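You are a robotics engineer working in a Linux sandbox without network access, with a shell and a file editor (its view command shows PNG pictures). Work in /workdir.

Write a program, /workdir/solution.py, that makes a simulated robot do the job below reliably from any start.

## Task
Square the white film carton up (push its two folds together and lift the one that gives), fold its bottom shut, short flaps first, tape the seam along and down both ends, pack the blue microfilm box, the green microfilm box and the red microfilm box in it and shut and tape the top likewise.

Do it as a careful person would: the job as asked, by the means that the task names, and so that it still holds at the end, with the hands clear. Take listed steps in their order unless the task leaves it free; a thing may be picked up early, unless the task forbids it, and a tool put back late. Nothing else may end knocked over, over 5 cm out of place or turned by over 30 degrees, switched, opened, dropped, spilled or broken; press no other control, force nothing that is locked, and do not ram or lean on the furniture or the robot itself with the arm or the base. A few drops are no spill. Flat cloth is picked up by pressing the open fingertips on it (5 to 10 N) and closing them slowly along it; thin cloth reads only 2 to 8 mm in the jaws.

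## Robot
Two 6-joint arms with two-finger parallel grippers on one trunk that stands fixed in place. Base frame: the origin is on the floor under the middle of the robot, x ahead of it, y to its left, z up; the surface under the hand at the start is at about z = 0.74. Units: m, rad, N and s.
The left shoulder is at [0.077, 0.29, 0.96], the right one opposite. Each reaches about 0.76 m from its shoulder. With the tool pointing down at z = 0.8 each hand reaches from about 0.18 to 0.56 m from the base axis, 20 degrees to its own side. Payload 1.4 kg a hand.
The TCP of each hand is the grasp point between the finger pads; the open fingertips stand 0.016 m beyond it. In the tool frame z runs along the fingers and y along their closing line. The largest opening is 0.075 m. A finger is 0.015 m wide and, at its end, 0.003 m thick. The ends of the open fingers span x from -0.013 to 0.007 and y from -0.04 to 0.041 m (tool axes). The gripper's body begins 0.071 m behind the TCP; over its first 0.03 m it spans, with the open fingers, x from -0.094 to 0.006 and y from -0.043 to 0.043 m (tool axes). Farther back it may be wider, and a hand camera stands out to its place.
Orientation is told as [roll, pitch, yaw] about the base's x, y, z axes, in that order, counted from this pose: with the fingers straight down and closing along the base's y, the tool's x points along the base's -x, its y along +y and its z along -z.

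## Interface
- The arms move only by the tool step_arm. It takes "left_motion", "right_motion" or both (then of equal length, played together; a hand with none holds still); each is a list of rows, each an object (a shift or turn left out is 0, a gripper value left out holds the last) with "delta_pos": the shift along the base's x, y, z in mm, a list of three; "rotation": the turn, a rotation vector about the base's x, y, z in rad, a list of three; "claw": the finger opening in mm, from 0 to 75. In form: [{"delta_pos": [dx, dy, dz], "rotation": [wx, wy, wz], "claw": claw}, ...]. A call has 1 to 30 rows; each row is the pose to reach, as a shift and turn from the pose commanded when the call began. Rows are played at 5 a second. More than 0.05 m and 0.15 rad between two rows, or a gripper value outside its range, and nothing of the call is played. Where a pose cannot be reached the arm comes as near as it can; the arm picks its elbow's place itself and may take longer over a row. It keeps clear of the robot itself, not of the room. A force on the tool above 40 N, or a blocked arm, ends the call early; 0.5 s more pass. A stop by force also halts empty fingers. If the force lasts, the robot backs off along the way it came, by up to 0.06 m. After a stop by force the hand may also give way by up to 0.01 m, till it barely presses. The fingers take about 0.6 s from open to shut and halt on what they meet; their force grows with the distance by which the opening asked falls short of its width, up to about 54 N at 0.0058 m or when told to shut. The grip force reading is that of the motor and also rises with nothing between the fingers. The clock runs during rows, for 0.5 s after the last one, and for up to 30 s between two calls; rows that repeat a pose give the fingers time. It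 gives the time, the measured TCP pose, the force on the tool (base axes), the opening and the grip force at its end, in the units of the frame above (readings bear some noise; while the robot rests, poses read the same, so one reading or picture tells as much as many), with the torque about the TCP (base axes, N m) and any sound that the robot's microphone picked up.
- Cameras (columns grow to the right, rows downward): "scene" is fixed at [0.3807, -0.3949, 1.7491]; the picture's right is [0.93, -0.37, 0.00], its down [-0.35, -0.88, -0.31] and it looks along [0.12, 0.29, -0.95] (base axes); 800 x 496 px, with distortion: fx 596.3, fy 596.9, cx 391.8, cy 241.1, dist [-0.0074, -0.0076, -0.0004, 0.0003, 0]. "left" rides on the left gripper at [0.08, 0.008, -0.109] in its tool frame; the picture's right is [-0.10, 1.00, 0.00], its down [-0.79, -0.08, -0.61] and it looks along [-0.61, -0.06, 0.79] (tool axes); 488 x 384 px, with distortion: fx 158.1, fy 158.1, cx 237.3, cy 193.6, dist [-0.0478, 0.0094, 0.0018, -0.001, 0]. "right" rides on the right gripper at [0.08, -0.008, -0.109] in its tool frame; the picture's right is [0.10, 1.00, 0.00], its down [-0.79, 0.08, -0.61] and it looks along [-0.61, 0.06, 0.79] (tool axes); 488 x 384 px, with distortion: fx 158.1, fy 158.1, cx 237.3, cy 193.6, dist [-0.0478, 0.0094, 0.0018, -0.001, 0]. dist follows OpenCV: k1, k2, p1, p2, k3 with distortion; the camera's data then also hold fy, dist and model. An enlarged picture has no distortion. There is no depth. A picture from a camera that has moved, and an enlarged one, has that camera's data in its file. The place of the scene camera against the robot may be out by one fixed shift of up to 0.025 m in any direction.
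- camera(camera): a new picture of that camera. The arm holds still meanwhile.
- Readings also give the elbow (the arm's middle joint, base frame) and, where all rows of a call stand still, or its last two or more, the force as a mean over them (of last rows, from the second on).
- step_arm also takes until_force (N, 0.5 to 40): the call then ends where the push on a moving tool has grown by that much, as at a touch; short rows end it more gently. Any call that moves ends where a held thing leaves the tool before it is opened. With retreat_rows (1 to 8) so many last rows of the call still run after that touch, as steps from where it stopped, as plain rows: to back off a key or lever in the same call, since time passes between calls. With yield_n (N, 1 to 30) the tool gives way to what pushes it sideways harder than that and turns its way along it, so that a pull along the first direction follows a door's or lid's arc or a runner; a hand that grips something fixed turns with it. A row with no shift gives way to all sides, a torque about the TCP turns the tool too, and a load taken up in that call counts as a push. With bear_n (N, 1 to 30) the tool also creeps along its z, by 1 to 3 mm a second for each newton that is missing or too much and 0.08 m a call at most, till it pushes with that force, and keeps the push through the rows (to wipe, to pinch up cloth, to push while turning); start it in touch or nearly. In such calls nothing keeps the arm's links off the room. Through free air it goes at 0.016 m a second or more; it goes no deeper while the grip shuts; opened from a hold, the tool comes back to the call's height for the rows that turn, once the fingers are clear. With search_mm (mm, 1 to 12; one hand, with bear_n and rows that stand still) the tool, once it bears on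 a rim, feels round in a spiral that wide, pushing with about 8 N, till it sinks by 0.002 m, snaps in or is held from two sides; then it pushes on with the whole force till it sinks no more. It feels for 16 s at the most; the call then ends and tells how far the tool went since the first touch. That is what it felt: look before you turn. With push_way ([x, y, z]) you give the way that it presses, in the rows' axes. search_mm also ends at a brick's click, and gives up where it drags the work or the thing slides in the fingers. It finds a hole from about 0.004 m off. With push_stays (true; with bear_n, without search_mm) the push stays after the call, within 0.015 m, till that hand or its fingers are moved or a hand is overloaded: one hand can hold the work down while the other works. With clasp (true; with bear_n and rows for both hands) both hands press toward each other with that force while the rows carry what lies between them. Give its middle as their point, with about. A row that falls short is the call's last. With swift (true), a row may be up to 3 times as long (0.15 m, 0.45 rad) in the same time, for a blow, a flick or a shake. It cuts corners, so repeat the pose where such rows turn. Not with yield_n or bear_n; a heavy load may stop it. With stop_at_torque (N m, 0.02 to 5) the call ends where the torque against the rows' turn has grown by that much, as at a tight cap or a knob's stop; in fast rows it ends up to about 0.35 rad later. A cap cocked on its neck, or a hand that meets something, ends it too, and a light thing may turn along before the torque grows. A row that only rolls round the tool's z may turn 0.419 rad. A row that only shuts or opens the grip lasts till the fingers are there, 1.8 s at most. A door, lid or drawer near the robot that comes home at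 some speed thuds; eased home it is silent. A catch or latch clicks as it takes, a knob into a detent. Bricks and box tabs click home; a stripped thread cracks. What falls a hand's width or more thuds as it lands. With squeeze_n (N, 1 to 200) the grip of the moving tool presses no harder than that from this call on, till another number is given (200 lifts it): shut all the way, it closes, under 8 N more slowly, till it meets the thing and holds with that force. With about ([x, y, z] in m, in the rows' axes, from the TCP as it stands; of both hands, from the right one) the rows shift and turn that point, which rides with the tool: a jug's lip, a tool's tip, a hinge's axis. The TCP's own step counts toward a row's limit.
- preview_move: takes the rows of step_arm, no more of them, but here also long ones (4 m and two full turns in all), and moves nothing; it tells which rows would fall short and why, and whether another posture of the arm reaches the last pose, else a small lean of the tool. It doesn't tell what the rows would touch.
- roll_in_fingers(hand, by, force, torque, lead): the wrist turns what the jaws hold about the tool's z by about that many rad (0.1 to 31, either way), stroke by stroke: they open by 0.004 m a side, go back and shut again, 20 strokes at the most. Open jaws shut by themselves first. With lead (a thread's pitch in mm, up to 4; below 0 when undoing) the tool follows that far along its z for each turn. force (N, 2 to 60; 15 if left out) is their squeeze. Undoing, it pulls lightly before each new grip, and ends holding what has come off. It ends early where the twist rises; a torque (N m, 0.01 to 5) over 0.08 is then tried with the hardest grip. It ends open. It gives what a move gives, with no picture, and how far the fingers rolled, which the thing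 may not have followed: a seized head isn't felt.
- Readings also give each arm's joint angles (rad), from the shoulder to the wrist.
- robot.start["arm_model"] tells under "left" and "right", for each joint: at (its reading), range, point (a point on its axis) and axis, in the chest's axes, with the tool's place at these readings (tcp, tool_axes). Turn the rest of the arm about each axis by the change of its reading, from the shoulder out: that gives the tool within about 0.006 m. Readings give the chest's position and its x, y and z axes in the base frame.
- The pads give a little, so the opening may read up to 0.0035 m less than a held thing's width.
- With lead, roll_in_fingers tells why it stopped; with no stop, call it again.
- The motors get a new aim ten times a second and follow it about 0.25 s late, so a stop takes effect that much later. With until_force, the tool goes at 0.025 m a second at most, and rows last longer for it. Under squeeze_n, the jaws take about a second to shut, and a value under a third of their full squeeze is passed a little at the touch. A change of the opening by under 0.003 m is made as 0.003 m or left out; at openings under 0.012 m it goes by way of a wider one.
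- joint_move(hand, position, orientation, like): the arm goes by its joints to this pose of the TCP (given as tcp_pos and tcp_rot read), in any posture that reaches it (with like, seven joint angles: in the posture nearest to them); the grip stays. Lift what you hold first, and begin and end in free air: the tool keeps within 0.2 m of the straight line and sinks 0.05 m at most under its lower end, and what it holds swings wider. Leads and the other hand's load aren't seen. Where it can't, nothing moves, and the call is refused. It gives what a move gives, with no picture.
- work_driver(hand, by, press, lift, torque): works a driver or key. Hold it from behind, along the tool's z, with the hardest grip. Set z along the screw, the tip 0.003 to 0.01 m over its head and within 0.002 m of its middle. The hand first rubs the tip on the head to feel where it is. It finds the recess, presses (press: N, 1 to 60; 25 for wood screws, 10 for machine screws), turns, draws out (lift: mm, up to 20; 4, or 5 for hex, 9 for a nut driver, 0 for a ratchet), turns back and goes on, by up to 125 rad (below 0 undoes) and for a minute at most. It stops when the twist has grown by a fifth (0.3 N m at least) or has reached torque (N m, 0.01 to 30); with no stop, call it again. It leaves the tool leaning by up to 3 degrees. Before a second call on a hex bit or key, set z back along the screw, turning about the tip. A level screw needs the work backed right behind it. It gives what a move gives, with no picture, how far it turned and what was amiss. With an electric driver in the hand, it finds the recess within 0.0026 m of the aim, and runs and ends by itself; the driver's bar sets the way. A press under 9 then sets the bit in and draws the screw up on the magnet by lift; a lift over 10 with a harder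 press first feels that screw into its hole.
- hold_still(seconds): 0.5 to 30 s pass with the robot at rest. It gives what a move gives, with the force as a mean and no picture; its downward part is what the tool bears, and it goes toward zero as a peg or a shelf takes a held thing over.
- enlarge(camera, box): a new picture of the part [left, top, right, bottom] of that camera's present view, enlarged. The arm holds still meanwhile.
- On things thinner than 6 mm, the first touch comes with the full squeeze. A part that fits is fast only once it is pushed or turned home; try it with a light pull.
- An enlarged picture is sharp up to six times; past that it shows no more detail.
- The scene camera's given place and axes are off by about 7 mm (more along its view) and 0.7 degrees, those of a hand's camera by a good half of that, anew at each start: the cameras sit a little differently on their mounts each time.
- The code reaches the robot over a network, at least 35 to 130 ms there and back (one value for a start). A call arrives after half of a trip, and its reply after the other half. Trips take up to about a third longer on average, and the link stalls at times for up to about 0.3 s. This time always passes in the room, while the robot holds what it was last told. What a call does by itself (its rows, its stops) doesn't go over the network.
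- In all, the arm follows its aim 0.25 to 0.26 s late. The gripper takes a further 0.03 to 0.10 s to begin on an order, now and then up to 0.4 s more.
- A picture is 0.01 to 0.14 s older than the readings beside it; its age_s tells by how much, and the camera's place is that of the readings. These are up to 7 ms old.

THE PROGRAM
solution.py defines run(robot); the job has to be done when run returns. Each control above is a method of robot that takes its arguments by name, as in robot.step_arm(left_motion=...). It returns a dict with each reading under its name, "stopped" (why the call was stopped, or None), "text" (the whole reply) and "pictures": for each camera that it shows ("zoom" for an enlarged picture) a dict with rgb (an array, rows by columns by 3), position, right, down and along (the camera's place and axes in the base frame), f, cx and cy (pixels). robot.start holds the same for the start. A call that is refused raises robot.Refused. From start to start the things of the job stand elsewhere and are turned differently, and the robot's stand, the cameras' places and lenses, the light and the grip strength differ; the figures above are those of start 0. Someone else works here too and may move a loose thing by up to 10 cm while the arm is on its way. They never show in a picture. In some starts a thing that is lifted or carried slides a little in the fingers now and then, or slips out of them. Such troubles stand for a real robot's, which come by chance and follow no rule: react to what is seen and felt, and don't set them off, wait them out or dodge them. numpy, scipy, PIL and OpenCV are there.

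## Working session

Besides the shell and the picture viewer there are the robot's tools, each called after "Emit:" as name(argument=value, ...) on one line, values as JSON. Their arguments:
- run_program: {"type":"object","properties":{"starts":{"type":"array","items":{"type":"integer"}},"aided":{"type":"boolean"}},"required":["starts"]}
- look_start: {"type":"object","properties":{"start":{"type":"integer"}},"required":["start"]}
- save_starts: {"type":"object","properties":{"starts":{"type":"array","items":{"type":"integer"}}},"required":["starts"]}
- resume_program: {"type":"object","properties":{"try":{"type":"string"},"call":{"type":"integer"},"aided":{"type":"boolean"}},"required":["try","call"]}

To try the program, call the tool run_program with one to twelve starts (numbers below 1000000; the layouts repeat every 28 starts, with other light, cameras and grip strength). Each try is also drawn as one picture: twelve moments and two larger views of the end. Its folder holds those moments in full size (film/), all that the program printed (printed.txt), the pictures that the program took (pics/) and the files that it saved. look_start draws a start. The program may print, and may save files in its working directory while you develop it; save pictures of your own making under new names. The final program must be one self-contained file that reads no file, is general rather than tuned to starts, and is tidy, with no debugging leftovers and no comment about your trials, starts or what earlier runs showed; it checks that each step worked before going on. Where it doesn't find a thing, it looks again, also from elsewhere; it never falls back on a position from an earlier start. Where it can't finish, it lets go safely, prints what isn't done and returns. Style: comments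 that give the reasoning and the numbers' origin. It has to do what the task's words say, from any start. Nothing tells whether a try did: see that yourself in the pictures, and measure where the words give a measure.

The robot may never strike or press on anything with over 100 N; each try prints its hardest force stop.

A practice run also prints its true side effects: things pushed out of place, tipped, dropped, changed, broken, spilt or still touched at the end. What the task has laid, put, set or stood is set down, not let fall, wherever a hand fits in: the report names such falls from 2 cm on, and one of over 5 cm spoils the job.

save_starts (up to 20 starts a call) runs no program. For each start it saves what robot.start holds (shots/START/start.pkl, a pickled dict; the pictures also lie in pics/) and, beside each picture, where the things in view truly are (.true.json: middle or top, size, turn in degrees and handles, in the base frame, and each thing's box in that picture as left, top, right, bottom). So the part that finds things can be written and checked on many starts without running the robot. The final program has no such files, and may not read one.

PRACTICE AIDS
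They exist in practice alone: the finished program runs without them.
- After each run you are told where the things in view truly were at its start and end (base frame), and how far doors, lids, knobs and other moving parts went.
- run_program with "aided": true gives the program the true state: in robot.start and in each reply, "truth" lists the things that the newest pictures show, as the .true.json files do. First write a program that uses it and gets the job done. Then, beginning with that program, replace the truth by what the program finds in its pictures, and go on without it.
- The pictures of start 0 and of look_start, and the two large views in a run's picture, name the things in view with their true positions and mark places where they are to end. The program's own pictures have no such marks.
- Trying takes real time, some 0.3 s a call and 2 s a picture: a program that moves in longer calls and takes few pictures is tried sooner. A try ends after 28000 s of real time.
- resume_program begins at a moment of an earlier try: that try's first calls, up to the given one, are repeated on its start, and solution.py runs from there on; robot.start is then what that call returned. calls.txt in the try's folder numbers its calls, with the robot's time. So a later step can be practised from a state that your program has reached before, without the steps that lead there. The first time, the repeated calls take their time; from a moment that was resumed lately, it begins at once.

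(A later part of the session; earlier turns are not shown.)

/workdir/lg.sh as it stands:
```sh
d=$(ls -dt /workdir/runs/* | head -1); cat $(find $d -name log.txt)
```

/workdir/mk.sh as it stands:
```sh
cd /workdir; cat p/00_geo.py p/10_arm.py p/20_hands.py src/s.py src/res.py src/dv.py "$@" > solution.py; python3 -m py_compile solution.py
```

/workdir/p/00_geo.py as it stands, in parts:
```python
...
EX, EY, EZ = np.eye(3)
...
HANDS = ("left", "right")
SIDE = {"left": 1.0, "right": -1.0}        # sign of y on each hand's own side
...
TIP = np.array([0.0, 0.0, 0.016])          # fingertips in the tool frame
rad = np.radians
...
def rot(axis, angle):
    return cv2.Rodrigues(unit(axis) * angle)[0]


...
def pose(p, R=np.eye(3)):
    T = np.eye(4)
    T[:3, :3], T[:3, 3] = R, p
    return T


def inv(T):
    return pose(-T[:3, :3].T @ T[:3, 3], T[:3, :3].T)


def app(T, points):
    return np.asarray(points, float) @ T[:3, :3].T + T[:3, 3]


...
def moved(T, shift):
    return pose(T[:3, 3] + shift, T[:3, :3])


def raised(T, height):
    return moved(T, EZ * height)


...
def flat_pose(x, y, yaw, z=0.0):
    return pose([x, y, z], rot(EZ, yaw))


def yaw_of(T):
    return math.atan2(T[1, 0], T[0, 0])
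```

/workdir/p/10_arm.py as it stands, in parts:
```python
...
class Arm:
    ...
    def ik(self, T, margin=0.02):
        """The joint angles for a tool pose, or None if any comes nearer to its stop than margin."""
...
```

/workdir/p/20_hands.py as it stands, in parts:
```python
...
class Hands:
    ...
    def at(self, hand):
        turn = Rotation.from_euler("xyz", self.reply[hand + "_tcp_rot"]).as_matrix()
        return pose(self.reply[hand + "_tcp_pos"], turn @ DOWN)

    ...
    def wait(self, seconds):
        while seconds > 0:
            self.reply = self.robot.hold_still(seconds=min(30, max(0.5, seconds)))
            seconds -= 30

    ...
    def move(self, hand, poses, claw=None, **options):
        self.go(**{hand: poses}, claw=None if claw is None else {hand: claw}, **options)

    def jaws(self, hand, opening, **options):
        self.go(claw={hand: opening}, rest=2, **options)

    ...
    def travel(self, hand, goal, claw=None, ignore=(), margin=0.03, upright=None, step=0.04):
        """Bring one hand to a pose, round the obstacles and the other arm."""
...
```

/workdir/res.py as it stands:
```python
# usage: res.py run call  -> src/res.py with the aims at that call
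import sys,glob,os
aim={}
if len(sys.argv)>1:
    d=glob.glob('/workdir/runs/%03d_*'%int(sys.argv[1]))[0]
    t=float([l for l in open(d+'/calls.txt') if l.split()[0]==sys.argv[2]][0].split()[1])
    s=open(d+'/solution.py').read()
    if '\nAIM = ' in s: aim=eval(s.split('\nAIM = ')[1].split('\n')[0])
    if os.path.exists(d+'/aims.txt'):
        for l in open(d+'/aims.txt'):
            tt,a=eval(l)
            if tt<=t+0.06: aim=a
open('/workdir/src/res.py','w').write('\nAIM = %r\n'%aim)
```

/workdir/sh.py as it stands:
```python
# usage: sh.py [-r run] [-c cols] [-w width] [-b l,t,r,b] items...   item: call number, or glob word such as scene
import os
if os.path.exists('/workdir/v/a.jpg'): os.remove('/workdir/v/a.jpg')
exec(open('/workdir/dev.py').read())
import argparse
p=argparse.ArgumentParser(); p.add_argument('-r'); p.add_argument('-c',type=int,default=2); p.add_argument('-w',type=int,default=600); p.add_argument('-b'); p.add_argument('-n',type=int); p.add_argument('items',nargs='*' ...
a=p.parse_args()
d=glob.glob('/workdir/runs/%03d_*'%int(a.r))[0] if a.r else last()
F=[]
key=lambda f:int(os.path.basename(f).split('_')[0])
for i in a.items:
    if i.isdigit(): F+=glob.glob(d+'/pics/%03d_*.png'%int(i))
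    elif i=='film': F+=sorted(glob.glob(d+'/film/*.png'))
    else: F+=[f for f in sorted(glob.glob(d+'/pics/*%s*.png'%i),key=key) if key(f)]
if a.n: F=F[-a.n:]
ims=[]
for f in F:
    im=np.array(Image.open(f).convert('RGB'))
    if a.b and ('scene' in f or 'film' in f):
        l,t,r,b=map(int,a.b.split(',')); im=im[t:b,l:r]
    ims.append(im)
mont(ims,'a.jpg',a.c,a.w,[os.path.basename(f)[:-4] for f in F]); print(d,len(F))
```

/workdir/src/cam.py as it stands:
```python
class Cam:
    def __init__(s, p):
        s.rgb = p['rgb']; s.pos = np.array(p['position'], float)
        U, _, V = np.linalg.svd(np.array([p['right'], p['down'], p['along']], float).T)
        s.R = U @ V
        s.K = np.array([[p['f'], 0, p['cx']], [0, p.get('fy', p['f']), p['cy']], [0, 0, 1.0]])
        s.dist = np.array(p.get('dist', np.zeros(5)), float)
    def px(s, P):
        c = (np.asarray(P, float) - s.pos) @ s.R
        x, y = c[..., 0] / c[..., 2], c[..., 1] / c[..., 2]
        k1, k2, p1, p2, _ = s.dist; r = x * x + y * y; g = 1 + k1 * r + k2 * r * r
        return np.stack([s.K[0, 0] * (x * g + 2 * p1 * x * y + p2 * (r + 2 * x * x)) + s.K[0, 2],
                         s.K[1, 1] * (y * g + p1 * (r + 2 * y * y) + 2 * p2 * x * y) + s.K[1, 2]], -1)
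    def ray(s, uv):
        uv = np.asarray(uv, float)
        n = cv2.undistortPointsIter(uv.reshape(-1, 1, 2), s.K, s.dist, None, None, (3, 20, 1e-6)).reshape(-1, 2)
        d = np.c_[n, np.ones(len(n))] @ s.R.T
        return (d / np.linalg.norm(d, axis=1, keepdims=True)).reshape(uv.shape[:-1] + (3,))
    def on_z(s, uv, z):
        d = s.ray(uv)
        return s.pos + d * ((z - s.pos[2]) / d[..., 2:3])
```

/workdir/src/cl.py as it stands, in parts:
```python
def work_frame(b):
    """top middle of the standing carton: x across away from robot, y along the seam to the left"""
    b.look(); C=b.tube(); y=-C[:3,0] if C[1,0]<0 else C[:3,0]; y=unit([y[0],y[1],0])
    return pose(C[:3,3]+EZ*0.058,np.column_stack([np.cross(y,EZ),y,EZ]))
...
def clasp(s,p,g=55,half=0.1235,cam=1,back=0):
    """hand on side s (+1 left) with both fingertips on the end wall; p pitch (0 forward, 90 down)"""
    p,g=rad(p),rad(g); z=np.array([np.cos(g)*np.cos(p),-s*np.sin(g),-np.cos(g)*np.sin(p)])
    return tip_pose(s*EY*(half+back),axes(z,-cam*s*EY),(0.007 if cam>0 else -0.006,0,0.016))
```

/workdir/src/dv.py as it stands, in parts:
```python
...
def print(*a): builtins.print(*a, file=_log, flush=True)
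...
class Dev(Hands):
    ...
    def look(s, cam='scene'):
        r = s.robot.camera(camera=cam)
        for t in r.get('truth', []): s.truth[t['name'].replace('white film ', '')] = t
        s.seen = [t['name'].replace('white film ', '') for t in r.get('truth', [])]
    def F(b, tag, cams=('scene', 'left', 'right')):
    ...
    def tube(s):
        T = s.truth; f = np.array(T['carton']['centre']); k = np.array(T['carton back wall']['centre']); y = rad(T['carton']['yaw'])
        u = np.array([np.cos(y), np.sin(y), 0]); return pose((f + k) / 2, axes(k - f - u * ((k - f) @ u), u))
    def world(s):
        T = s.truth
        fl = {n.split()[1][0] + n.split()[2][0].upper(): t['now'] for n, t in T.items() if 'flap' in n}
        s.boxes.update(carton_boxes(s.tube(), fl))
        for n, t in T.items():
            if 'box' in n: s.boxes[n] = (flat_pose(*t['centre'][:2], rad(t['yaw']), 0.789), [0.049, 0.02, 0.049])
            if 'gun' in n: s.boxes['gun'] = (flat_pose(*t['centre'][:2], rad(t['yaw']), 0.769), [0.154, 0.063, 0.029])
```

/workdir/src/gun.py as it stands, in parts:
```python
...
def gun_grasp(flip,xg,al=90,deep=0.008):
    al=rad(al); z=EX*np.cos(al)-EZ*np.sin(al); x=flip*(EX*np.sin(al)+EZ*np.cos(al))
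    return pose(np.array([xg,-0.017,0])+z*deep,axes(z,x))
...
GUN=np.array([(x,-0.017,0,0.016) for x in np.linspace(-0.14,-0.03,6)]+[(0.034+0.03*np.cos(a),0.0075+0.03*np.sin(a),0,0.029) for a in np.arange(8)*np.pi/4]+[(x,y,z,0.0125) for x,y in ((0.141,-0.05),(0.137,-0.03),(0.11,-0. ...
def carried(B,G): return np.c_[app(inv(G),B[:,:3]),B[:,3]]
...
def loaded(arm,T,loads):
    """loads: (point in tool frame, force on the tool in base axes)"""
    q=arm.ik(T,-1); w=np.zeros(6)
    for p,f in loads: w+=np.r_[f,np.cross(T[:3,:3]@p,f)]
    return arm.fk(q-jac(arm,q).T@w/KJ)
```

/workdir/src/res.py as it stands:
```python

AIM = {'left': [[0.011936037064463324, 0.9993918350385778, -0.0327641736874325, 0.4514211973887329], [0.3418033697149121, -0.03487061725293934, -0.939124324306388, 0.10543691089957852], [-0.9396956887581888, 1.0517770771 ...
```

View /workdir/v/a.jpg

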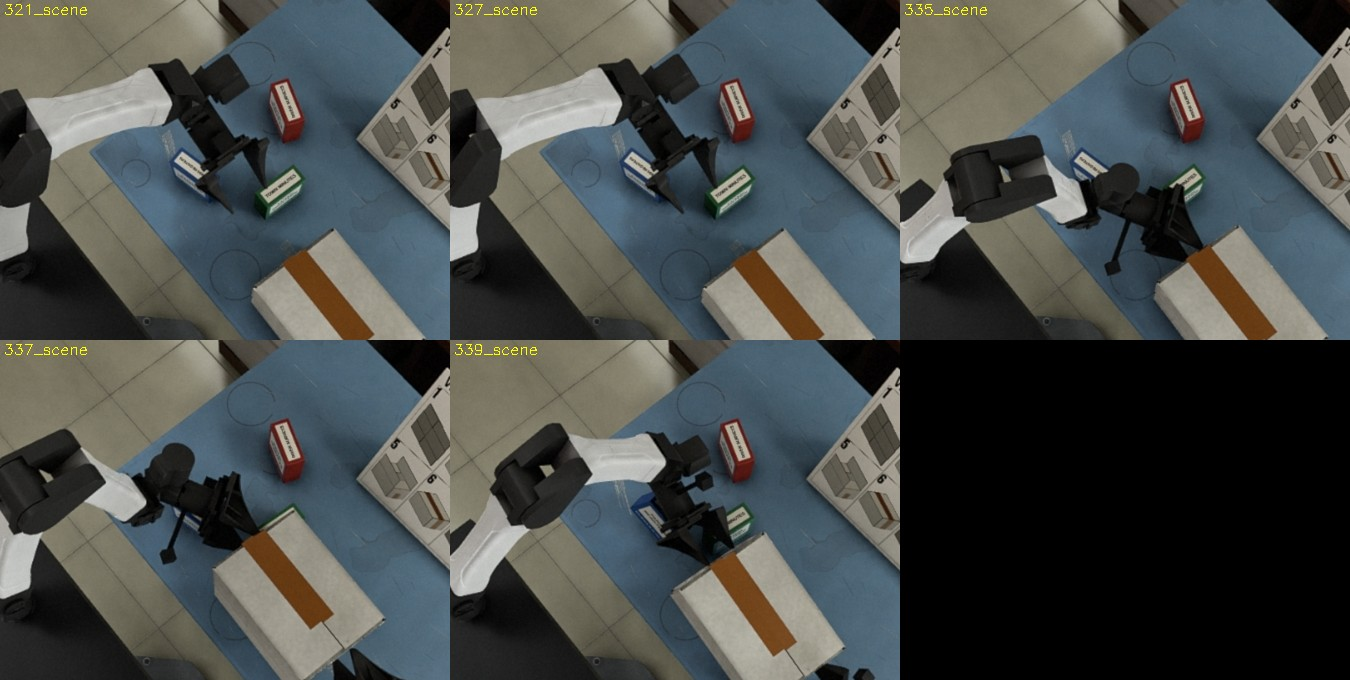

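```bash
cd /workdir; cat > src/ro.py <<'E'
def roll(b,F,P,edge,hang,x_end,y_end=None,p0=55,g=45,cam=(1,1),press=0.012):
    """F: frame on the table under the carton's middle; P: pivot (x,z) in it; edge: x of the far edge; x_end: where that edge ends"""
    H=lambda K,back: [K@clasp(SIDE[h],p0,g,cam=c,back=back) for h,c in zip(HANDS,cam)]
    K=F@pose([P[0],0,P[1]])
    for h,T in zip(HANDS,H(K,0.025)): b.travel(h,T,0.0,margin=0.015)
    b.go(*H(K,0.005),step=0.015); b.go(*H(K,-press),step=0.005,rest=2); b.F('clasped',('scene',))
    v=np.array([P[0]-edge,0,P[1]]); R=np.linalg.norm(v)
    E=pose([x_end,F[1,3] if y_end is None else y_end,0.74]); arc=[E@pose(rot(EY,rad(t))@v) for t in np.linspace(hang,90,5)]
    up=F@pose([P[0]+0.04,0,R+0.012]); over=pose([arc[0][0,3]-0.01,arc[0][1,3],0.74+R+0.012])
    def go(Ks,**k): L=[H(k_,-press) for k_ in Ks]; b.go([l[0] for l in L],[l[1] for l in L],**k)
    go([up],step=0.008); b.F('lifted',('scene',)); go([over],step=0.015,rest=2); b.F('over',('scene',)); b.wait(0.5);  b.F('over',('scene',))
    go(arc,step=0.008,rest=1); b.F('down',('scene',))
    b.go(*H(arc[-1],0.004),step=0.006); b.go(*H(arc[-1],0.025),step=0.015); b.F('set',('scene',)); print(b.tube()[:3,3]); b.world()
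E
cat > e25.py <<'E'
def run(robot):
    b=Dev(robot); h='right'; G=gun_grasp(1,-0.05); W=work_frame(b); b.world(); b.load[h]=carried(GUN,G); b.boxes.pop('gun',None)
    T2=flat_pose(0.42,-0.6,rad(50),0.769)
    b.travel(h,raised(T2@G,0.06)); b.move(h,T2@G,step=0.008); b.jaws(h,0.06); b.move(h,raised(T2@G,0.09)); b.load[h]=np.zeros((0,4)); b.F('put'); b.world()
    roll(b,moved(W,-EZ*0.202),(-0.055,0.152),0.0885,68,0.34)
    C=b.tube(); F=flat_pose(C[0,3],C[1,3],yaw_of(C)+np.pi/2,0.74)
    roll(b,F,(-0.038,0.098),0.0615,68,0.36)
E
sh mk.sh src/cam.py src/gun.py src/cl.py src/ro.py e25.py
cat > t5.py <<'E'
exec(open('dev.py').read()); exec(open('src/gun.py').read()); exec(open('src/cl.py').read())
for P in ((0.39,-0.148,0.892),(0.43,-0.15,0.965),(0.49,-0.15,0.88),(0.44,-0.15,0.84),(0.46,-0.15,0.9)):
  for p,g,cam in ((55,45,1),(55,45,-1)): print(P,cam,[None if (q:=A[h].ik(pose(P)@clasp(SIDE[h],p,g,back=bk,cam=cam),-1)) is None else np.degrees(q[3:]).round() for h in HANDS for bk in (-0.01,0.03)])
E
python3 t5.py
```

```text
(0.39, -0.148, 0.892) 1 [array([-25.,  67., 118.]), array([-24.,  62., 113.]), array([27., 36., 54.]), array([39., 35., 43.])]
(0.39, -0.148, 0.892) -1 [array([-15.,  77., -54.]), array([-15.,  73., -58.]), array([  24.,   38., -110.]), array([  36.,   36., -124.])]
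(0.43, -0.15, 0.965) 1 [array([ -4.,  65., 116.]), array([ -3.,  60., 111.]), array([42., 36., 58.]), array([53., 35., 48.])]
(0.43, -0.15, 0.965) -1 [array([  4.,  74., -57.]), array([  5.,  69., -60.]), array([  40.,   39., -107.]), array([  50.,   36., -119.])]
(0.49, -0.15, 0.88) 1 [array([-15.,  62., 113.]), array([-14.,  58., 109.]), array([26., 37., 64.]), array([36., 36., 55.])]
(0.49, -0.15, 0.88) -1 [array([ -9.,  69., -60.]), array([-10.,  66., -64.]), array([  19.,   40., -104.]), array([  29.,   37., -114.])]
(0.44, -0.15, 0.84) 1 [array([-30.,  64., 115.]), array([-30.,  60., 111.]), array([16., 36., 59.]), array([28., 35., 50.])]
(0.44, -0.15, 0.84) -1 [array([-23.,  73., -57.]), array([-24.,  69., -61.]), array([   9.,   39., -107.]), array([  20.,   37., -118.])]
(0.46, -0.15, 0.9) 1 [array([-15.,  63., 114.]), array([-14.,  59., 110.]), array([28., 36., 61.]), array([39., 36., 52.])]
(0.46, -0.15, 0.9) -1 [array([ -8.,  71., -59.]), array([ -8.,  67., -62.]), array([  23.,   39., -106.]), array([  34.,   37., -116.])]
```

Emit:
resume_program(try="045_start27", call=275, aided=true)

```text
start 27: the program crashed; ended at 409 s after 28 calls; force stops 0; side effects: film box green is still touched; picture: runs/047_start27/film.png
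truly, at the start (base frame, m): white film carton middle [0.47, -0.134, 0.742], turned -98.0 degrees; blue microfilm box middle [0.436, 0.24, 0.789], turned 102.0 degrees; white film carton inside top [0.419, -0.126, 0.828], turned -98.0 degrees; green microfilm box middle [0.547, 0.079, 0.789], turned 19.0 degrees; red microfilm box middle [0.672, 0.229, 0.789], turned 69.0 degrees; white film carton left bottom flap middle [0.379, -0.085, 0.749], turned to 0.0 degrees (shut 90.0, open 0.0); white film carton front bottom flap middle [0.37, -0.12, 0.742], turned to 0.0 degrees (shut 90.0, open 0.0); white film carton back bottom flap middle [0.346, -0.288, 0.752], turned to 0.0 degrees (shut 90.0, open 0.0); white film carton left wall middle [0.475, -0.099, 0.749], turned to 2.0 degrees (shut 90.0, open 0.0); white film carton back wall middle [0.447, -0.302, 0.752], turned to 178.0 degrees (shut 90.0, open 0.0); white film carton left top flap middle [0.572, -0.112, 0.749], turned to 0.0 degrees (shut 90.0, open 0.0); white film carton front top flap middle [0.571, -0.148, 0.742], turned to 0.0 degrees (shut 90.0, open 0.0); white film carton back top flap middle [0.547, -0.316, 0.752], turned to 0.0 degrees (shut 90.0, open 0.0)
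truly, at the end (base frame, m): white film carton middle [0.426, -0.165, 0.884], turned -98.0 degrees; blue microfilm box middle [0.436, 0.24, 0.789], turned 102.0 degrees; white film carton inside top [0.512, -0.177, 0.936], turned -98.0 degrees; green microfilm box middle [0.586, 0.078, 0.789], turned -7.0 degrees; red microfilm box middle [0.672, 0.229, 0.789], turned 69.0 degrees; white film carton left wall middle [0.529, -0.058, 0.884], turned to 88.6 degrees (shut 90.0, open 0.0); white film carton right wall middle [0.495, -0.3, 0.884], turned to 88.6 degrees (shut 90.0, open 0.0); white film carton right bottom flap middle [0.502, -0.257, 0.938], turned to 90.0 degrees (shut 90.0, open 0.0); white film carton left top flap middle [0.529, -0.058, 0.786], turned to 0.1 degrees (shut 90.0, open 0.0); white film carton left bottom flap middle [0.522, -0.101, 0.938], turned to 90.0 degrees (shut 90.0, open 0.0); white film carton front bottom flap middle [0.469, -0.171, 0.942], turned to 90.3 degrees (shut 90.0, open 0.0); white film carton back bottom flap middle [0.555, -0.187, 0.943], turned to 88.7 degrees (shut 90.0, open 0.0); white film carton right top flap middle [0.495, -0.299, 0.786], turned to 0.7 degrees (shut 90.0, open 0.0); white film carton back wall middle [0.598, -0.193, 0.884], turned to 91.4 degrees (shut 90.0, open 0.0); white film carton front top flap middle [0.425, -0.165, 0.783], turned to -0.7 degrees (shut 90.0, open 0.0); white film carton back top flap middle [0.593, -0.192, 0.783], turned to 6.4 degrees (shut 90.0, open 0.0)
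truly, parts that move: white film carton left bottom flap turns from 90 (shut) to 0 (open) degrees: 0 at the start, 0 to 90 on the way, 90 at the end; white film carton front bottom flap turns from 90 (shut) to 0 (open) degrees: 0 at the start, 0 to 90.3 on the way, 90.3 at the end; white film carton back bottom flap turns from 90 (shut) to 0 (open) degrees: 0 at the start, 0 to 88.7 on the way, 88.7 at the end; white film carton left wall turns from 90 (shut) to 0 (open) degrees: 2 at the start, 2 to 88.6 on the way, 88.6 at the end; white film carton back wall turns from 90 (shut) to 0 (open) degrees: 178 at the start, 91.4 to 178 on the way, 91.4 at the end; white film carton left top flap turns from 90 (shut) to 0 (open) degrees: 0 at the start, 0 to 0.1 on the way, 0.1 at the end; white film carton front top flap turns from 90 (shut) to 0 (open) degrees: 0 at the start, -12.5 to 0 on the way, -0.7 at the end; white film carton back top flap turns from 90 (shut) to 0 (open) degrees: 0 at the start, 0 to 18.1 on the way, 6.4 at the end
Traceback (most recent call last):
  File "solution.py", line 518, in run
    roll(b,F,(-0.038,0.098),0.0615,68,0.36)
    ~~~~^^^^^^^^^^^^^^^^^^^^^^^^^^^^^^^^^^^
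  File "solution.py", line 503, in roll
    for h,T in zip(HANDS,H(K,0.025)): b.travel(h,T,0.0,margin=0.015)
                                      ~~~~~~~~^^^^^^^^^^^^^^^^^^^^^^
  File "solution.py", line 362, in travel
    self.move(hand, poses[:-1], claw, step=step + 0.008, turn=0.145)
    ~~~~~~~~~^^^^^^^^^^^^^^^^^^^^^^^^^^^^^^^^^^^^^^^^^^^^^^^^^^^^^^^
  File "solution.py", line 314, in move
    self.go(**{hand: poses}, claw=None if claw is None else {hand: claw}, **options)
    ~~~~~~~^^^^^^^^^^^^^^^^^^^^^^^^^^^^^^^^^^^^^^^^^^^^^^^^^^^^^^^^^^^^^^^^^^^^^^^^^
  File "solution.py", line 311, in go
    raise Failed("a move was cut short: " + (self.reply["stopped"] or "out of reach"))
<run_path>.Failed: a move was cut short: stopped in row 4 (right hand): the arm was blocked; the commanded pose is now the measured one
```

```bash
cd /workdir; sh lg.sh | sed 's/bab=.*gun.*t0 C/C/' | cut -c1-200; python3 sh.py -c 4 -w 350 -n 16 -b 200,50,650,390 scene
```

```text
put C [0.358, -0.145, 0.884] y-92 t90 t=379.7 [-0. -1.  1.] [ 0.  3. -2.]
clasped C [0.359, -0.143, 0.884] y-92 t90 t=394.5 [  7.   8. -10.] [ 5. -6. -8.]
lifted C [0.359, -0.15, 0.884] y-91 t90 t=397.1 [ 1.  0. -1.] [ 0.  1. -3.]
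over C [0.359, -0.15, 0.884] y-91 t90 t=398.6 [0. 1. 1.] [-1.  2. -1.]
over C [0.359, -0.15, 0.884] y-91 t90 t=399.7 [0. 1. 1.] [-1.  2. -1.]
down C [0.444, -0.143, 0.882] y-98 t91 t=403.9 [22. -4. 57.] [-2.  5. 53.]
set C [0.442, -0.155, 0.892] y-97 t91 t=406.1 [-0. -1.  0.] [-2. 17. 51.]
[ 0.528 -0.168  0.891]
STOP stopped in row 4 (right hand): the arm was blocked; the commanded pose is now the measured one []
/workdir/runs/047_start27 8
```

View /workdir/v/a.jpg

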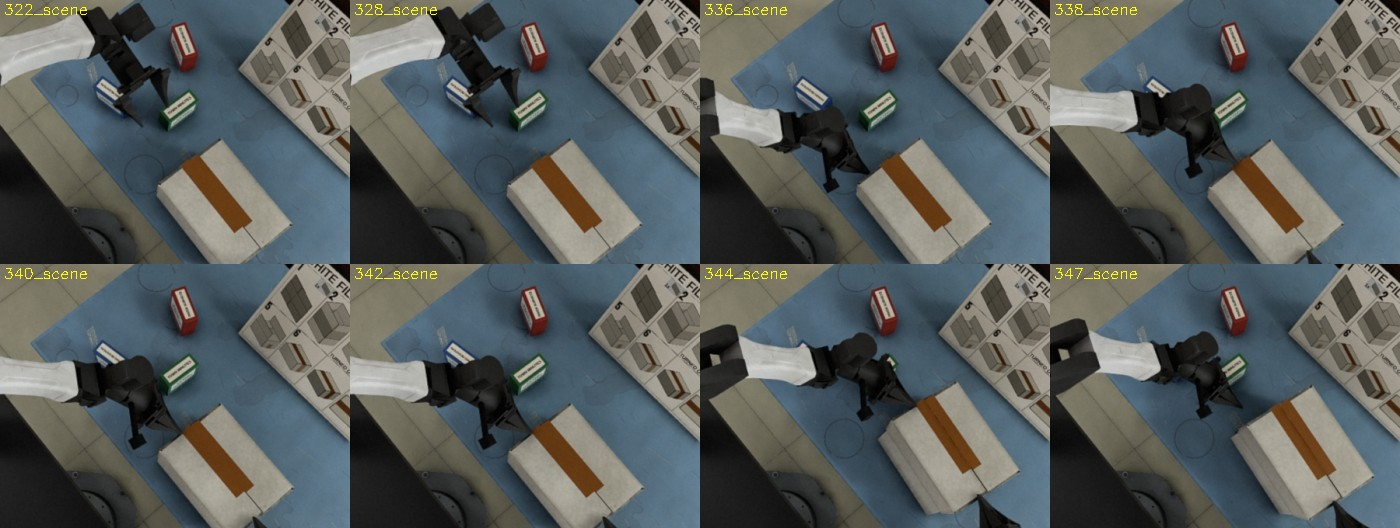

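```bash
cd /workdir; python3 - <<'E'
import re
for l in open('/workdir/runs/047_start27/calls.txt').read().split('\n')[273:292]: print(l)
E
cat > e26.py <<'E'
def run(robot):
    b=Dev(robot); b.look()
    for p,g,cam,w,N in ((55,45,(1,1),0.0,6),(55,45,(1,1),0.03,6),(55,45,(-1,1),0.0,10),(30,60,(1,1),0.0,6),(30,60,(1,1),0.03,6),(30,70,(1,1),0.0,6),(30,70,(1,1),0.0,10)):
        W=work_frame(b); b.world(); K=moved(W,-EZ*0.05)
        def H(K,back,N=0,L=0): return [loaded(b.arm[h],K@clasp(SIDE[h],p,g,cam=c,back=back),[(TIP,K[:3,1]*SIDE[h]*N-EZ*L)]) for h,c in zip(HANDS,cam)]
        try:
            for h,T in zip(HANDS,H(K,0.025)): b.travel(h,T,w,margin=0.015)
        except Failed as e: print(p,g,cam,e); continue
        b.go(*H(K,0.0),step=0.01); b.go(*H(K,0,N),step=0.005,rest=2)
        tips=lambda: np.array([app(inv(K)@b.at(h),TIP)*1e3 for h in HANDS]).round().tolist()
        t0=tips(); b.go(*H(raised(K,0.02),0,N,0.6),step=0.005,rest=2); b.look(); z=b.tube()[2,3]; t1=tips(); b.wait(3); b.look()
        print(p,g,cam,w,N,t0,t1,'lift',round(z-0.884,3),round(b.tube()[2,3]-0.884,3),b.reply['left_ft_force'],b.reply['right_ft_force'])
        b.go(*H(K,0,N),step=0.005,rest=1); b.go(*H(K,0.0),step=0.005); b.go(*H(K,0.025),step=0.01)
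E

```

```text
274 367.4 s camera
275 367.4 s enlarge
276 367.5 s camera
277 374.1 s step_arm
278 375.0 s step_arm
279 377.2 s step_arm
280 378.5 s step_arm
281 379.7 s step_arm
282 379.7 s camera
283 379.8 s camera
284 379.8 s camera
285 386.4 s step_arm
286 388.2 s step_arm
287 391.8 s step_arm
288 392.7 s step_arm
289 394.5 s step_arm
290 394.5 s camera
291 397.1 s step_arm
292 397.2 s camera
```

```bash
cd /workdir; python3 res.py 47 281; sh mk.sh src/cam.py src/gun.py src/cl.py e26.py
```

```text
(no output)
```

Emit:
resume_program(try="047_start27", call=281, aided=true)

```text
start 27: the program ran to its end; ended at 507 s after 88 calls; force stops 0; side effects: none; picture: runs/048_start27/film.png
truly, at the start (base frame, m): white film carton middle [0.47, -0.134, 0.742], turned -98.0 degrees; blue microfilm box middle [0.436, 0.24, 0.789], turned 102.0 degrees; white film carton inside top [0.419, -0.126, 0.828], turned -98.0 degrees; green microfilm box middle [0.547, 0.079, 0.789], turned 19.0 degrees; red microfilm box middle [0.672, 0.229, 0.789], turned 69.0 degrees; white film carton left bottom flap middle [0.379, -0.085, 0.749], turned to 0.0 degrees (shut 90.0, open 0.0); white film carton front bottom flap middle [0.37, -0.12, 0.742], turned to 0.0 degrees (shut 90.0, open 0.0); white film carton back bottom flap middle [0.346, -0.288, 0.752], turned to 0.0 degrees (shut 90.0, open 0.0); white film carton left wall middle [0.475, -0.099, 0.749], turned to 2.0 degrees (shut 90.0, open 0.0); white film carton back wall middle [0.447, -0.302, 0.752], turned to 178.0 degrees (shut 90.0, open 0.0); white film carton left top flap middle [0.572, -0.112, 0.749], turned to 0.0 degrees (shut 90.0, open 0.0); white film carton front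 top flap middle [0.571, -0.148, 0.742], turned to 0.0 degrees (shut 90.0, open 0.0); white film carton back top flap middle [0.547, -0.316, 0.752], turned to 0.0 degrees (shut 90.0, open 0.0)
truly, at the end (base frame, m): white film carton middle [0.362, -0.142, 0.884], turned -91.0 degrees; blue microfilm box middle [0.436, 0.24, 0.789], turned 102.0 degrees; white film carton inside top [0.449, -0.143, 0.936], turned -91.0 degrees; green microfilm box middle [0.555, 0.107, 0.789], turned -8.0 degrees; red microfilm box middle [0.672, 0.229, 0.789], turned 69.0 degrees; white film carton left wall middle [0.45, -0.023, 0.884], turned to 88.6 degrees (shut 90.0, open 0.0); white film carton right wall middle [0.448, -0.266, 0.884], turned to 88.6 degrees (shut 90.0, open 0.0); white film carton right bottom flap middle [0.449, -0.223, 0.938], turned to 89.7 degrees (shut 90.0, open 0.0); white film carton left bottom flap middle [0.448, -0.066, 0.938], turned to 89.7 degrees (shut 90.0, open 0.0); white film carton left top flap middle [0.45, -0.023, 0.787], turned to -0.0 degrees (shut 90.0, open 0.0); white film carton right top flap middle [0.447, -0.266, 0.787], turned to 0.0 degrees (shut 90.0, open 0.0); white film carton back bottom flap middle [0.492, -0.147, 0.943], turned to 88.5 degrees (shut 90.0, open 0.0); white film carton front bottom flap middle [0.405, -0.142, 0.943], turned to 89.0 degrees (shut 90.0, open 0.0); white film carton back wall middle [0.535, -0.147, 0.884], turned to 91.4 degrees (shut 90.0, open 0.0); white film carton front top flap middle [0.362, -0.142, 0.783], turned to 0.1 degrees (shut 90.0, open 0.0); white film carton back top flap middle [0.535, -0.147, 0.783], turned to 1.1 degrees (shut 90.0, open 0.0)
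truly, parts that move: white film carton left bottom flap turns from 90 (shut) to 0 (open) degrees: 0 at the start, 0 to 89.7 on the way, 89.7 at the end; white film carton front bottom flap turns from 90 (shut) to 0 (open) degrees: 0 at the start, 0 to 89.1 on the way, 89 at the end; white film carton back bottom flap turns from 90 (shut) to 0 (open) degrees: 0 at the start, 0 to 88.7 on the way, 88.5 at the end; white film carton left wall turns from 90 (shut) to 0 (open) degrees: 2 at the start, 2 to 88.6 on the way, 88.6 at the end; white film carton back wall turns from 90 (shut) to 0 (open) degrees: 178 at the start, 91.4 to 178 on the way, 91.4 at the end; white film carton left top flap turns from 90 (shut) to 0 (open) degrees: 0 at the start, 0 to 0 on the way, -0 at the end; white film carton front top flap turns from 90 (shut) to 0 (open) degrees: 0 at the start, -0.3 to 0.1 on the way, 0.1 at the end; white film carton back top flap turns from 90 (shut) to 0 (open) degrees: 0 at the start, 0 to 1.3 on the way, 1.1 at the end
```

```bash
cd /workdir; sh lg.sh | cut -c1-250
```

```text
55 45 (1, 1) 0.0 6 [[1.0, 125.0, -2.0], [2.0, -125.0, -3.0]] [[1.0, 126.0, 20.0], [1.0, -124.0, 18.0]] lift 0.0 0.0 [1.2, 3.8, -1.2] [0.7, -4.0, -0.6]
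55 45 (1, 1) 0.03 6 [[-0.0, 126.0, -1.0], [1.0, -124.0, -2.0]] [[-1.0, 126.0, 19.0], [1.0, -123.0, 18.0]] lift 0.0 0.0 [-0.2, 5.7, -2.1] [-0.6, -4.5, -0.7]
55 45 (-1, 1) 0.0 10 [[-0.0, 122.0, -1.0], [1.0, -124.0, -1.0]] [[-0.0, 122.0, 20.0], [2.0, -124.0, 19.0]] lift 0.0 0.0 [2.3, 7.1, -1.2] [1.4, -7.4, -1.8]
30 60 (1, 1) 0.0 6 [[2.0, 124.0, 1.0], [4.0, -124.0, -2.0]] [[2.0, 126.0, 20.0], [3.0, -123.0, 19.0]] lift 0.019 0.019 [2.2, 1.2, -3.4] [-0.1, -2.8, -2.8]
30 60 (1, 1) 0.03 6 [[3.0, 125.0, 0.0], [3.0, -123.0, -2.0]] [[2.0, 125.0, 20.0], [2.0, -124.0, 18.0]] lift 0.019 0.019 [-0.5, 0.7, -2.6] [0.9, -1.4, -1.9]
30 70 (1, 1) 0.0 6 [[3.0, 124.0, 2.0], [4.0, -123.0, -5.0]] [[2.0, 124.0, 18.0], [5.0, -122.0, 16.0]] lift 0.016 0.017 [1.8, 1.3, -2.0] [-0.6, -1.1, -1.2]
30 70 (1, 1) 0.0 10 [[2.0, 123.0, -1.0], [5.0, -122.0, -3.0]] [[3.0, 123.0, 17.0], [4.0, -122.0, 17.0]] lift 0.019 0.019 [-0.3, 5.1, -3.7] [-0.4, -3.4, -1.2]
```

```bash
cd /workdir
cat > src/ro.py <<'E'
def roll(b,F,P,edge,hang,x_end,y_end=None,p0=30,g=66,cam=(1,1),N=7):
    """F: frame on the table under the carton's middle; P: pivot (x,z) in it; edge: x of the far edge; x_end: where that edge ends"""
    def H(K,back,N=0,L=0): return [loaded(b.arm[h],K@clasp(SIDE[h],p0,g,cam=c,back=back),[(TIP,K[:3,1]*SIDE[h]*N-EZ*L)]) for h,c in zip(HANDS,cam)]
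    K=F@pose([P[0],0,P[1]])
    for h,T in zip(HANDS,H(K,0.025)): b.travel(h,T,0.0,margin=0.015)
    b.go(*H(K,0.0),step=0.012); b.go(*H(K,0,N),step=0.005,rest=2); b.F('clasped',('scene',))
    v=np.array([P[0]-edge,0,P[1]]); R=np.linalg.norm(v)
    E=pose([x_end,F[1,3] if y_end is None else y_end,0.74]); arc=[E@pose(rot(EY,rad(t))@v) for t in np.linspace(hang,90,5)]
    up=F@pose([P[0]+0.04,0,R+0.012]); over=pose([arc[0][0,3]-0.01,arc[0][1,3],0.74+R+0.012])
    def go(Ks,**k): L=[H(k_,0,N,0.6) for k_ in Ks]; b.go([l[0] for l in L],[l[1] for l in L],**k)
    go([up],step=0.008); b.F('lifted',('scene',)); go([over],step=0.015,rest=2); b.F('over',('scene',)); b.wait(0.5);  b.F('over',('scene',))
    go(arc,step=0.008,rest=1); b.F('down',('scene',))
    b.go(*H(arc[-1],0.004),step=0.006); b.go(*H(arc[-1],0.025),step=0.015); b.F('set',('scene',)); print(b.tube()[:3,3]); b.world()
E
cat > e25.py <<'E'
def run(robot):
    b=Dev(robot); W=work_frame(b); b.world()
    roll(b,moved(W,-EZ*0.202),(-0.055,0.152),0.0885,68,0.34)
    C=b.tube(); F=flat_pose(C[0,3],C[1,3],yaw_of(C)+np.pi/2,0.74)
    roll(b,F,(-0.038,0.098),0.0615,68,0.36)
E
sh mk.sh src/cam.py src/gun.py src/cl.py src/ro.py e25.py
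```

```text
(no output)
```

Emit:
resume_program(try="047_start27", call=281, aided=true)

```text
start 27: the program ran to its end; ended at 425 s after 34 calls; force stops 0; side effects: film tape gun is still touched; picture: runs/049_start27/film.png
truly, at the start (base frame, m): white film carton middle [0.47, -0.134, 0.742], turned -98.0 degrees; blue microfilm box middle [0.436, 0.24, 0.789], turned 102.0 degrees; white film carton inside top [0.419, -0.126, 0.828], turned -98.0 degrees; green microfilm box middle [0.547, 0.079, 0.789], turned 19.0 degrees; red microfilm box middle [0.672, 0.229, 0.789], turned 69.0 degrees; white film carton left bottom flap middle [0.379, -0.085, 0.749], turned to 0.0 degrees (shut 90.0, open 0.0); white film carton front bottom flap middle [0.37, -0.12, 0.742], turned to 0.0 degrees (shut 90.0, open 0.0); white film carton back bottom flap middle [0.346, -0.288, 0.752], turned to 0.0 degrees (shut 90.0, open 0.0); white film carton left wall middle [0.475, -0.099, 0.749], turned to 2.0 degrees (shut 90.0, open 0.0); white film carton back wall middle [0.447, -0.302, 0.752], turned to 178.0 degrees (shut 90.0, open 0.0); white film carton left top flap middle [0.572, -0.112, 0.749], turned to 0.0 degrees (shut 90.0, open 0.0); white film carton front top flap middle [0.571, -0.148, 0.742], turned to 0.0 degrees (shut 90.0, open 0.0); white film carton back top flap middle [0.547, -0.316, 0.752], turned to 0.0 degrees (shut 90.0, open 0.0)
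truly, at the end (base frame, m): white film carton middle [0.487, -0.15, 0.915], turned -86.0 degrees; blue microfilm box middle [0.438, 0.265, 0.789], turned 99.0 degrees; green microfilm box middle [0.582, 0.114, 0.789], turned 1.0 degrees; red microfilm box middle [0.672, 0.229, 0.789], turned 69.0 degrees; white film carton left wall middle [0.48, -0.03, 0.828], turned to 88.6 degrees (shut 90.0, open 0.0); white film carton right wall middle [0.495, -0.274, 0.829], turned to 88.6 degrees (shut 90.0, open 0.0); white film carton right top flap middle [0.398, -0.28, 0.829], turned to 0.0 degrees (shut 90.0, open 0.0); white film carton left top flap middle [0.382, -0.036, 0.828], turned to -0.0 degrees (shut 90.0, open 0.0); white film carton left bottom flap middle [0.537, -0.07, 0.829], turned to 89.7 degrees (shut 90.0, open 0.0); white film carton front bottom flap middle [0.546, -0.146, 0.872], turned to 89.1 degrees (shut 90.0, open 0.0); white film carton back bottom flap middle [0.546, -0.15, 0.785], turned to 88.6 degrees (shut 90.0, open 0.0); white film carton front top flap middle [0.386, -0.156, 0.916], turned to -0.3 degrees (shut 90.0, open 0.0); white film carton back wall middle [0.487, -0.154, 0.742], turned to 91.4 degrees (shut 90.0, open 0.0); white film carton back top flap middle [0.386, -0.16, 0.742], turned to 1.0 degrees (shut 90.0, open 0.0); red tape gun middle [0.423, -0.607, 0.769], turned 50.0 degrees; leaflet middle [0.872, -0.11, 0.873], turned -87.0 degrees
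truly, parts that move: white film carton left bottom flap turns from 90 (shut) to 0 (open) degrees: 0 at the start, 0 to 89.7 on the way, 89.7 at the end; white film carton front bottom flap turns from 90 (shut) to 0 (open) degrees: 0 at the start, 0 to 89.1 on the way, 89.1 at the end; white film carton back bottom flap turns from 90 (shut) to 0 (open) degrees: 0 at the start, 0 to 88.7 on the way, 88.6 at the end; white film carton left wall turns from 90 (shut) to 0 (open) degrees: 2 at the start, 2 to 88.7 on the way, 88.6 at the end; white film carton back wall turns from 90 (shut) to 0 (open) degrees: 178 at the start, 91.4 to 178 on the way, 91.4 at the end; white film carton left top flap turns from 90 (shut) to 0 (open) degrees: 0 at the start, 0 to 0 on the way, -0 at the end; white film carton front top flap turns from 90 (shut) to 0 (open) degrees: 0 at the start, -0.3 to 0 on the way, -0.3 at the end; white film carton back top flap turns from 90 (shut) to 0 (open) degrees: 0 at the start, 0 to 1.3 on the way, 1 at the end
```

```bash
cd /workdir; sh lg.sh | sed 's/bab=.*gun.*t0 C/C/' | cut -c1-200; python3 sh.py -c 4 -w 350 -n 12 -b 200,50,650,390 scene
```

```text
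clasped C [0.358, -0.146, 0.884] y-92 t90 t=395.3 [ 2.  1. -2.] [ 1. -0. -1.]
lifted C [0.418, -0.148, 0.991] y-94 t167 t=398.1 [ 2.  2. -3.] [ 1. -1. -3.]
over C [0.403, -0.148, 0.991] y-92 t163 t=399.5 [ 2.  2. -3.] [-0.  0. -2.]
over C [0.403, -0.148, 0.991] y-92 t163 t=400.6 [ 2.  2. -3.] [-0.  0. -2.]
down C [0.485, -0.152, 0.926] y-92 t176 t=404.8 [ 1.  1. 14.] [-0. -2. -2.]
set C [0.49, -0.151, 0.915] y-91 t180 t=406.8 [-2. -4. 16.] [ 1.  2. -1.]
[ 0.49  -0.153  0.829]
clasped C [0.49, -0.152, 0.916] y-91 t180 t=413.8 [11.  1. 49.] [ 1. -2. -3.]
lifted C [0.531, -0.144, 0.938] y-86 t167 t=416.2 [2. 3. 9.] [ 1. -5. -7.]
over C [0.439, -0.139, 0.938] y-89 t166 t=418.4 [ 8.  4. -3.] [ 0. -3. -2.]
over C [0.439, -0.139, 0.938] y-89 t166 t=419.5 [ 7.  4. -3.] [ 0. -3. -2.]
down C [0.487, -0.15, 0.916] y-87 t180 t=422.7 [1. 1. 9.] [-1. -2. -2.]
set C [0.487, -0.15, 0.915] y-86 t180 t=424.7 [ 1. -1.  2.] [1. 0. 3.]
[ 0.487 -0.152  0.829]
/workdir/runs/049_start27 12
```

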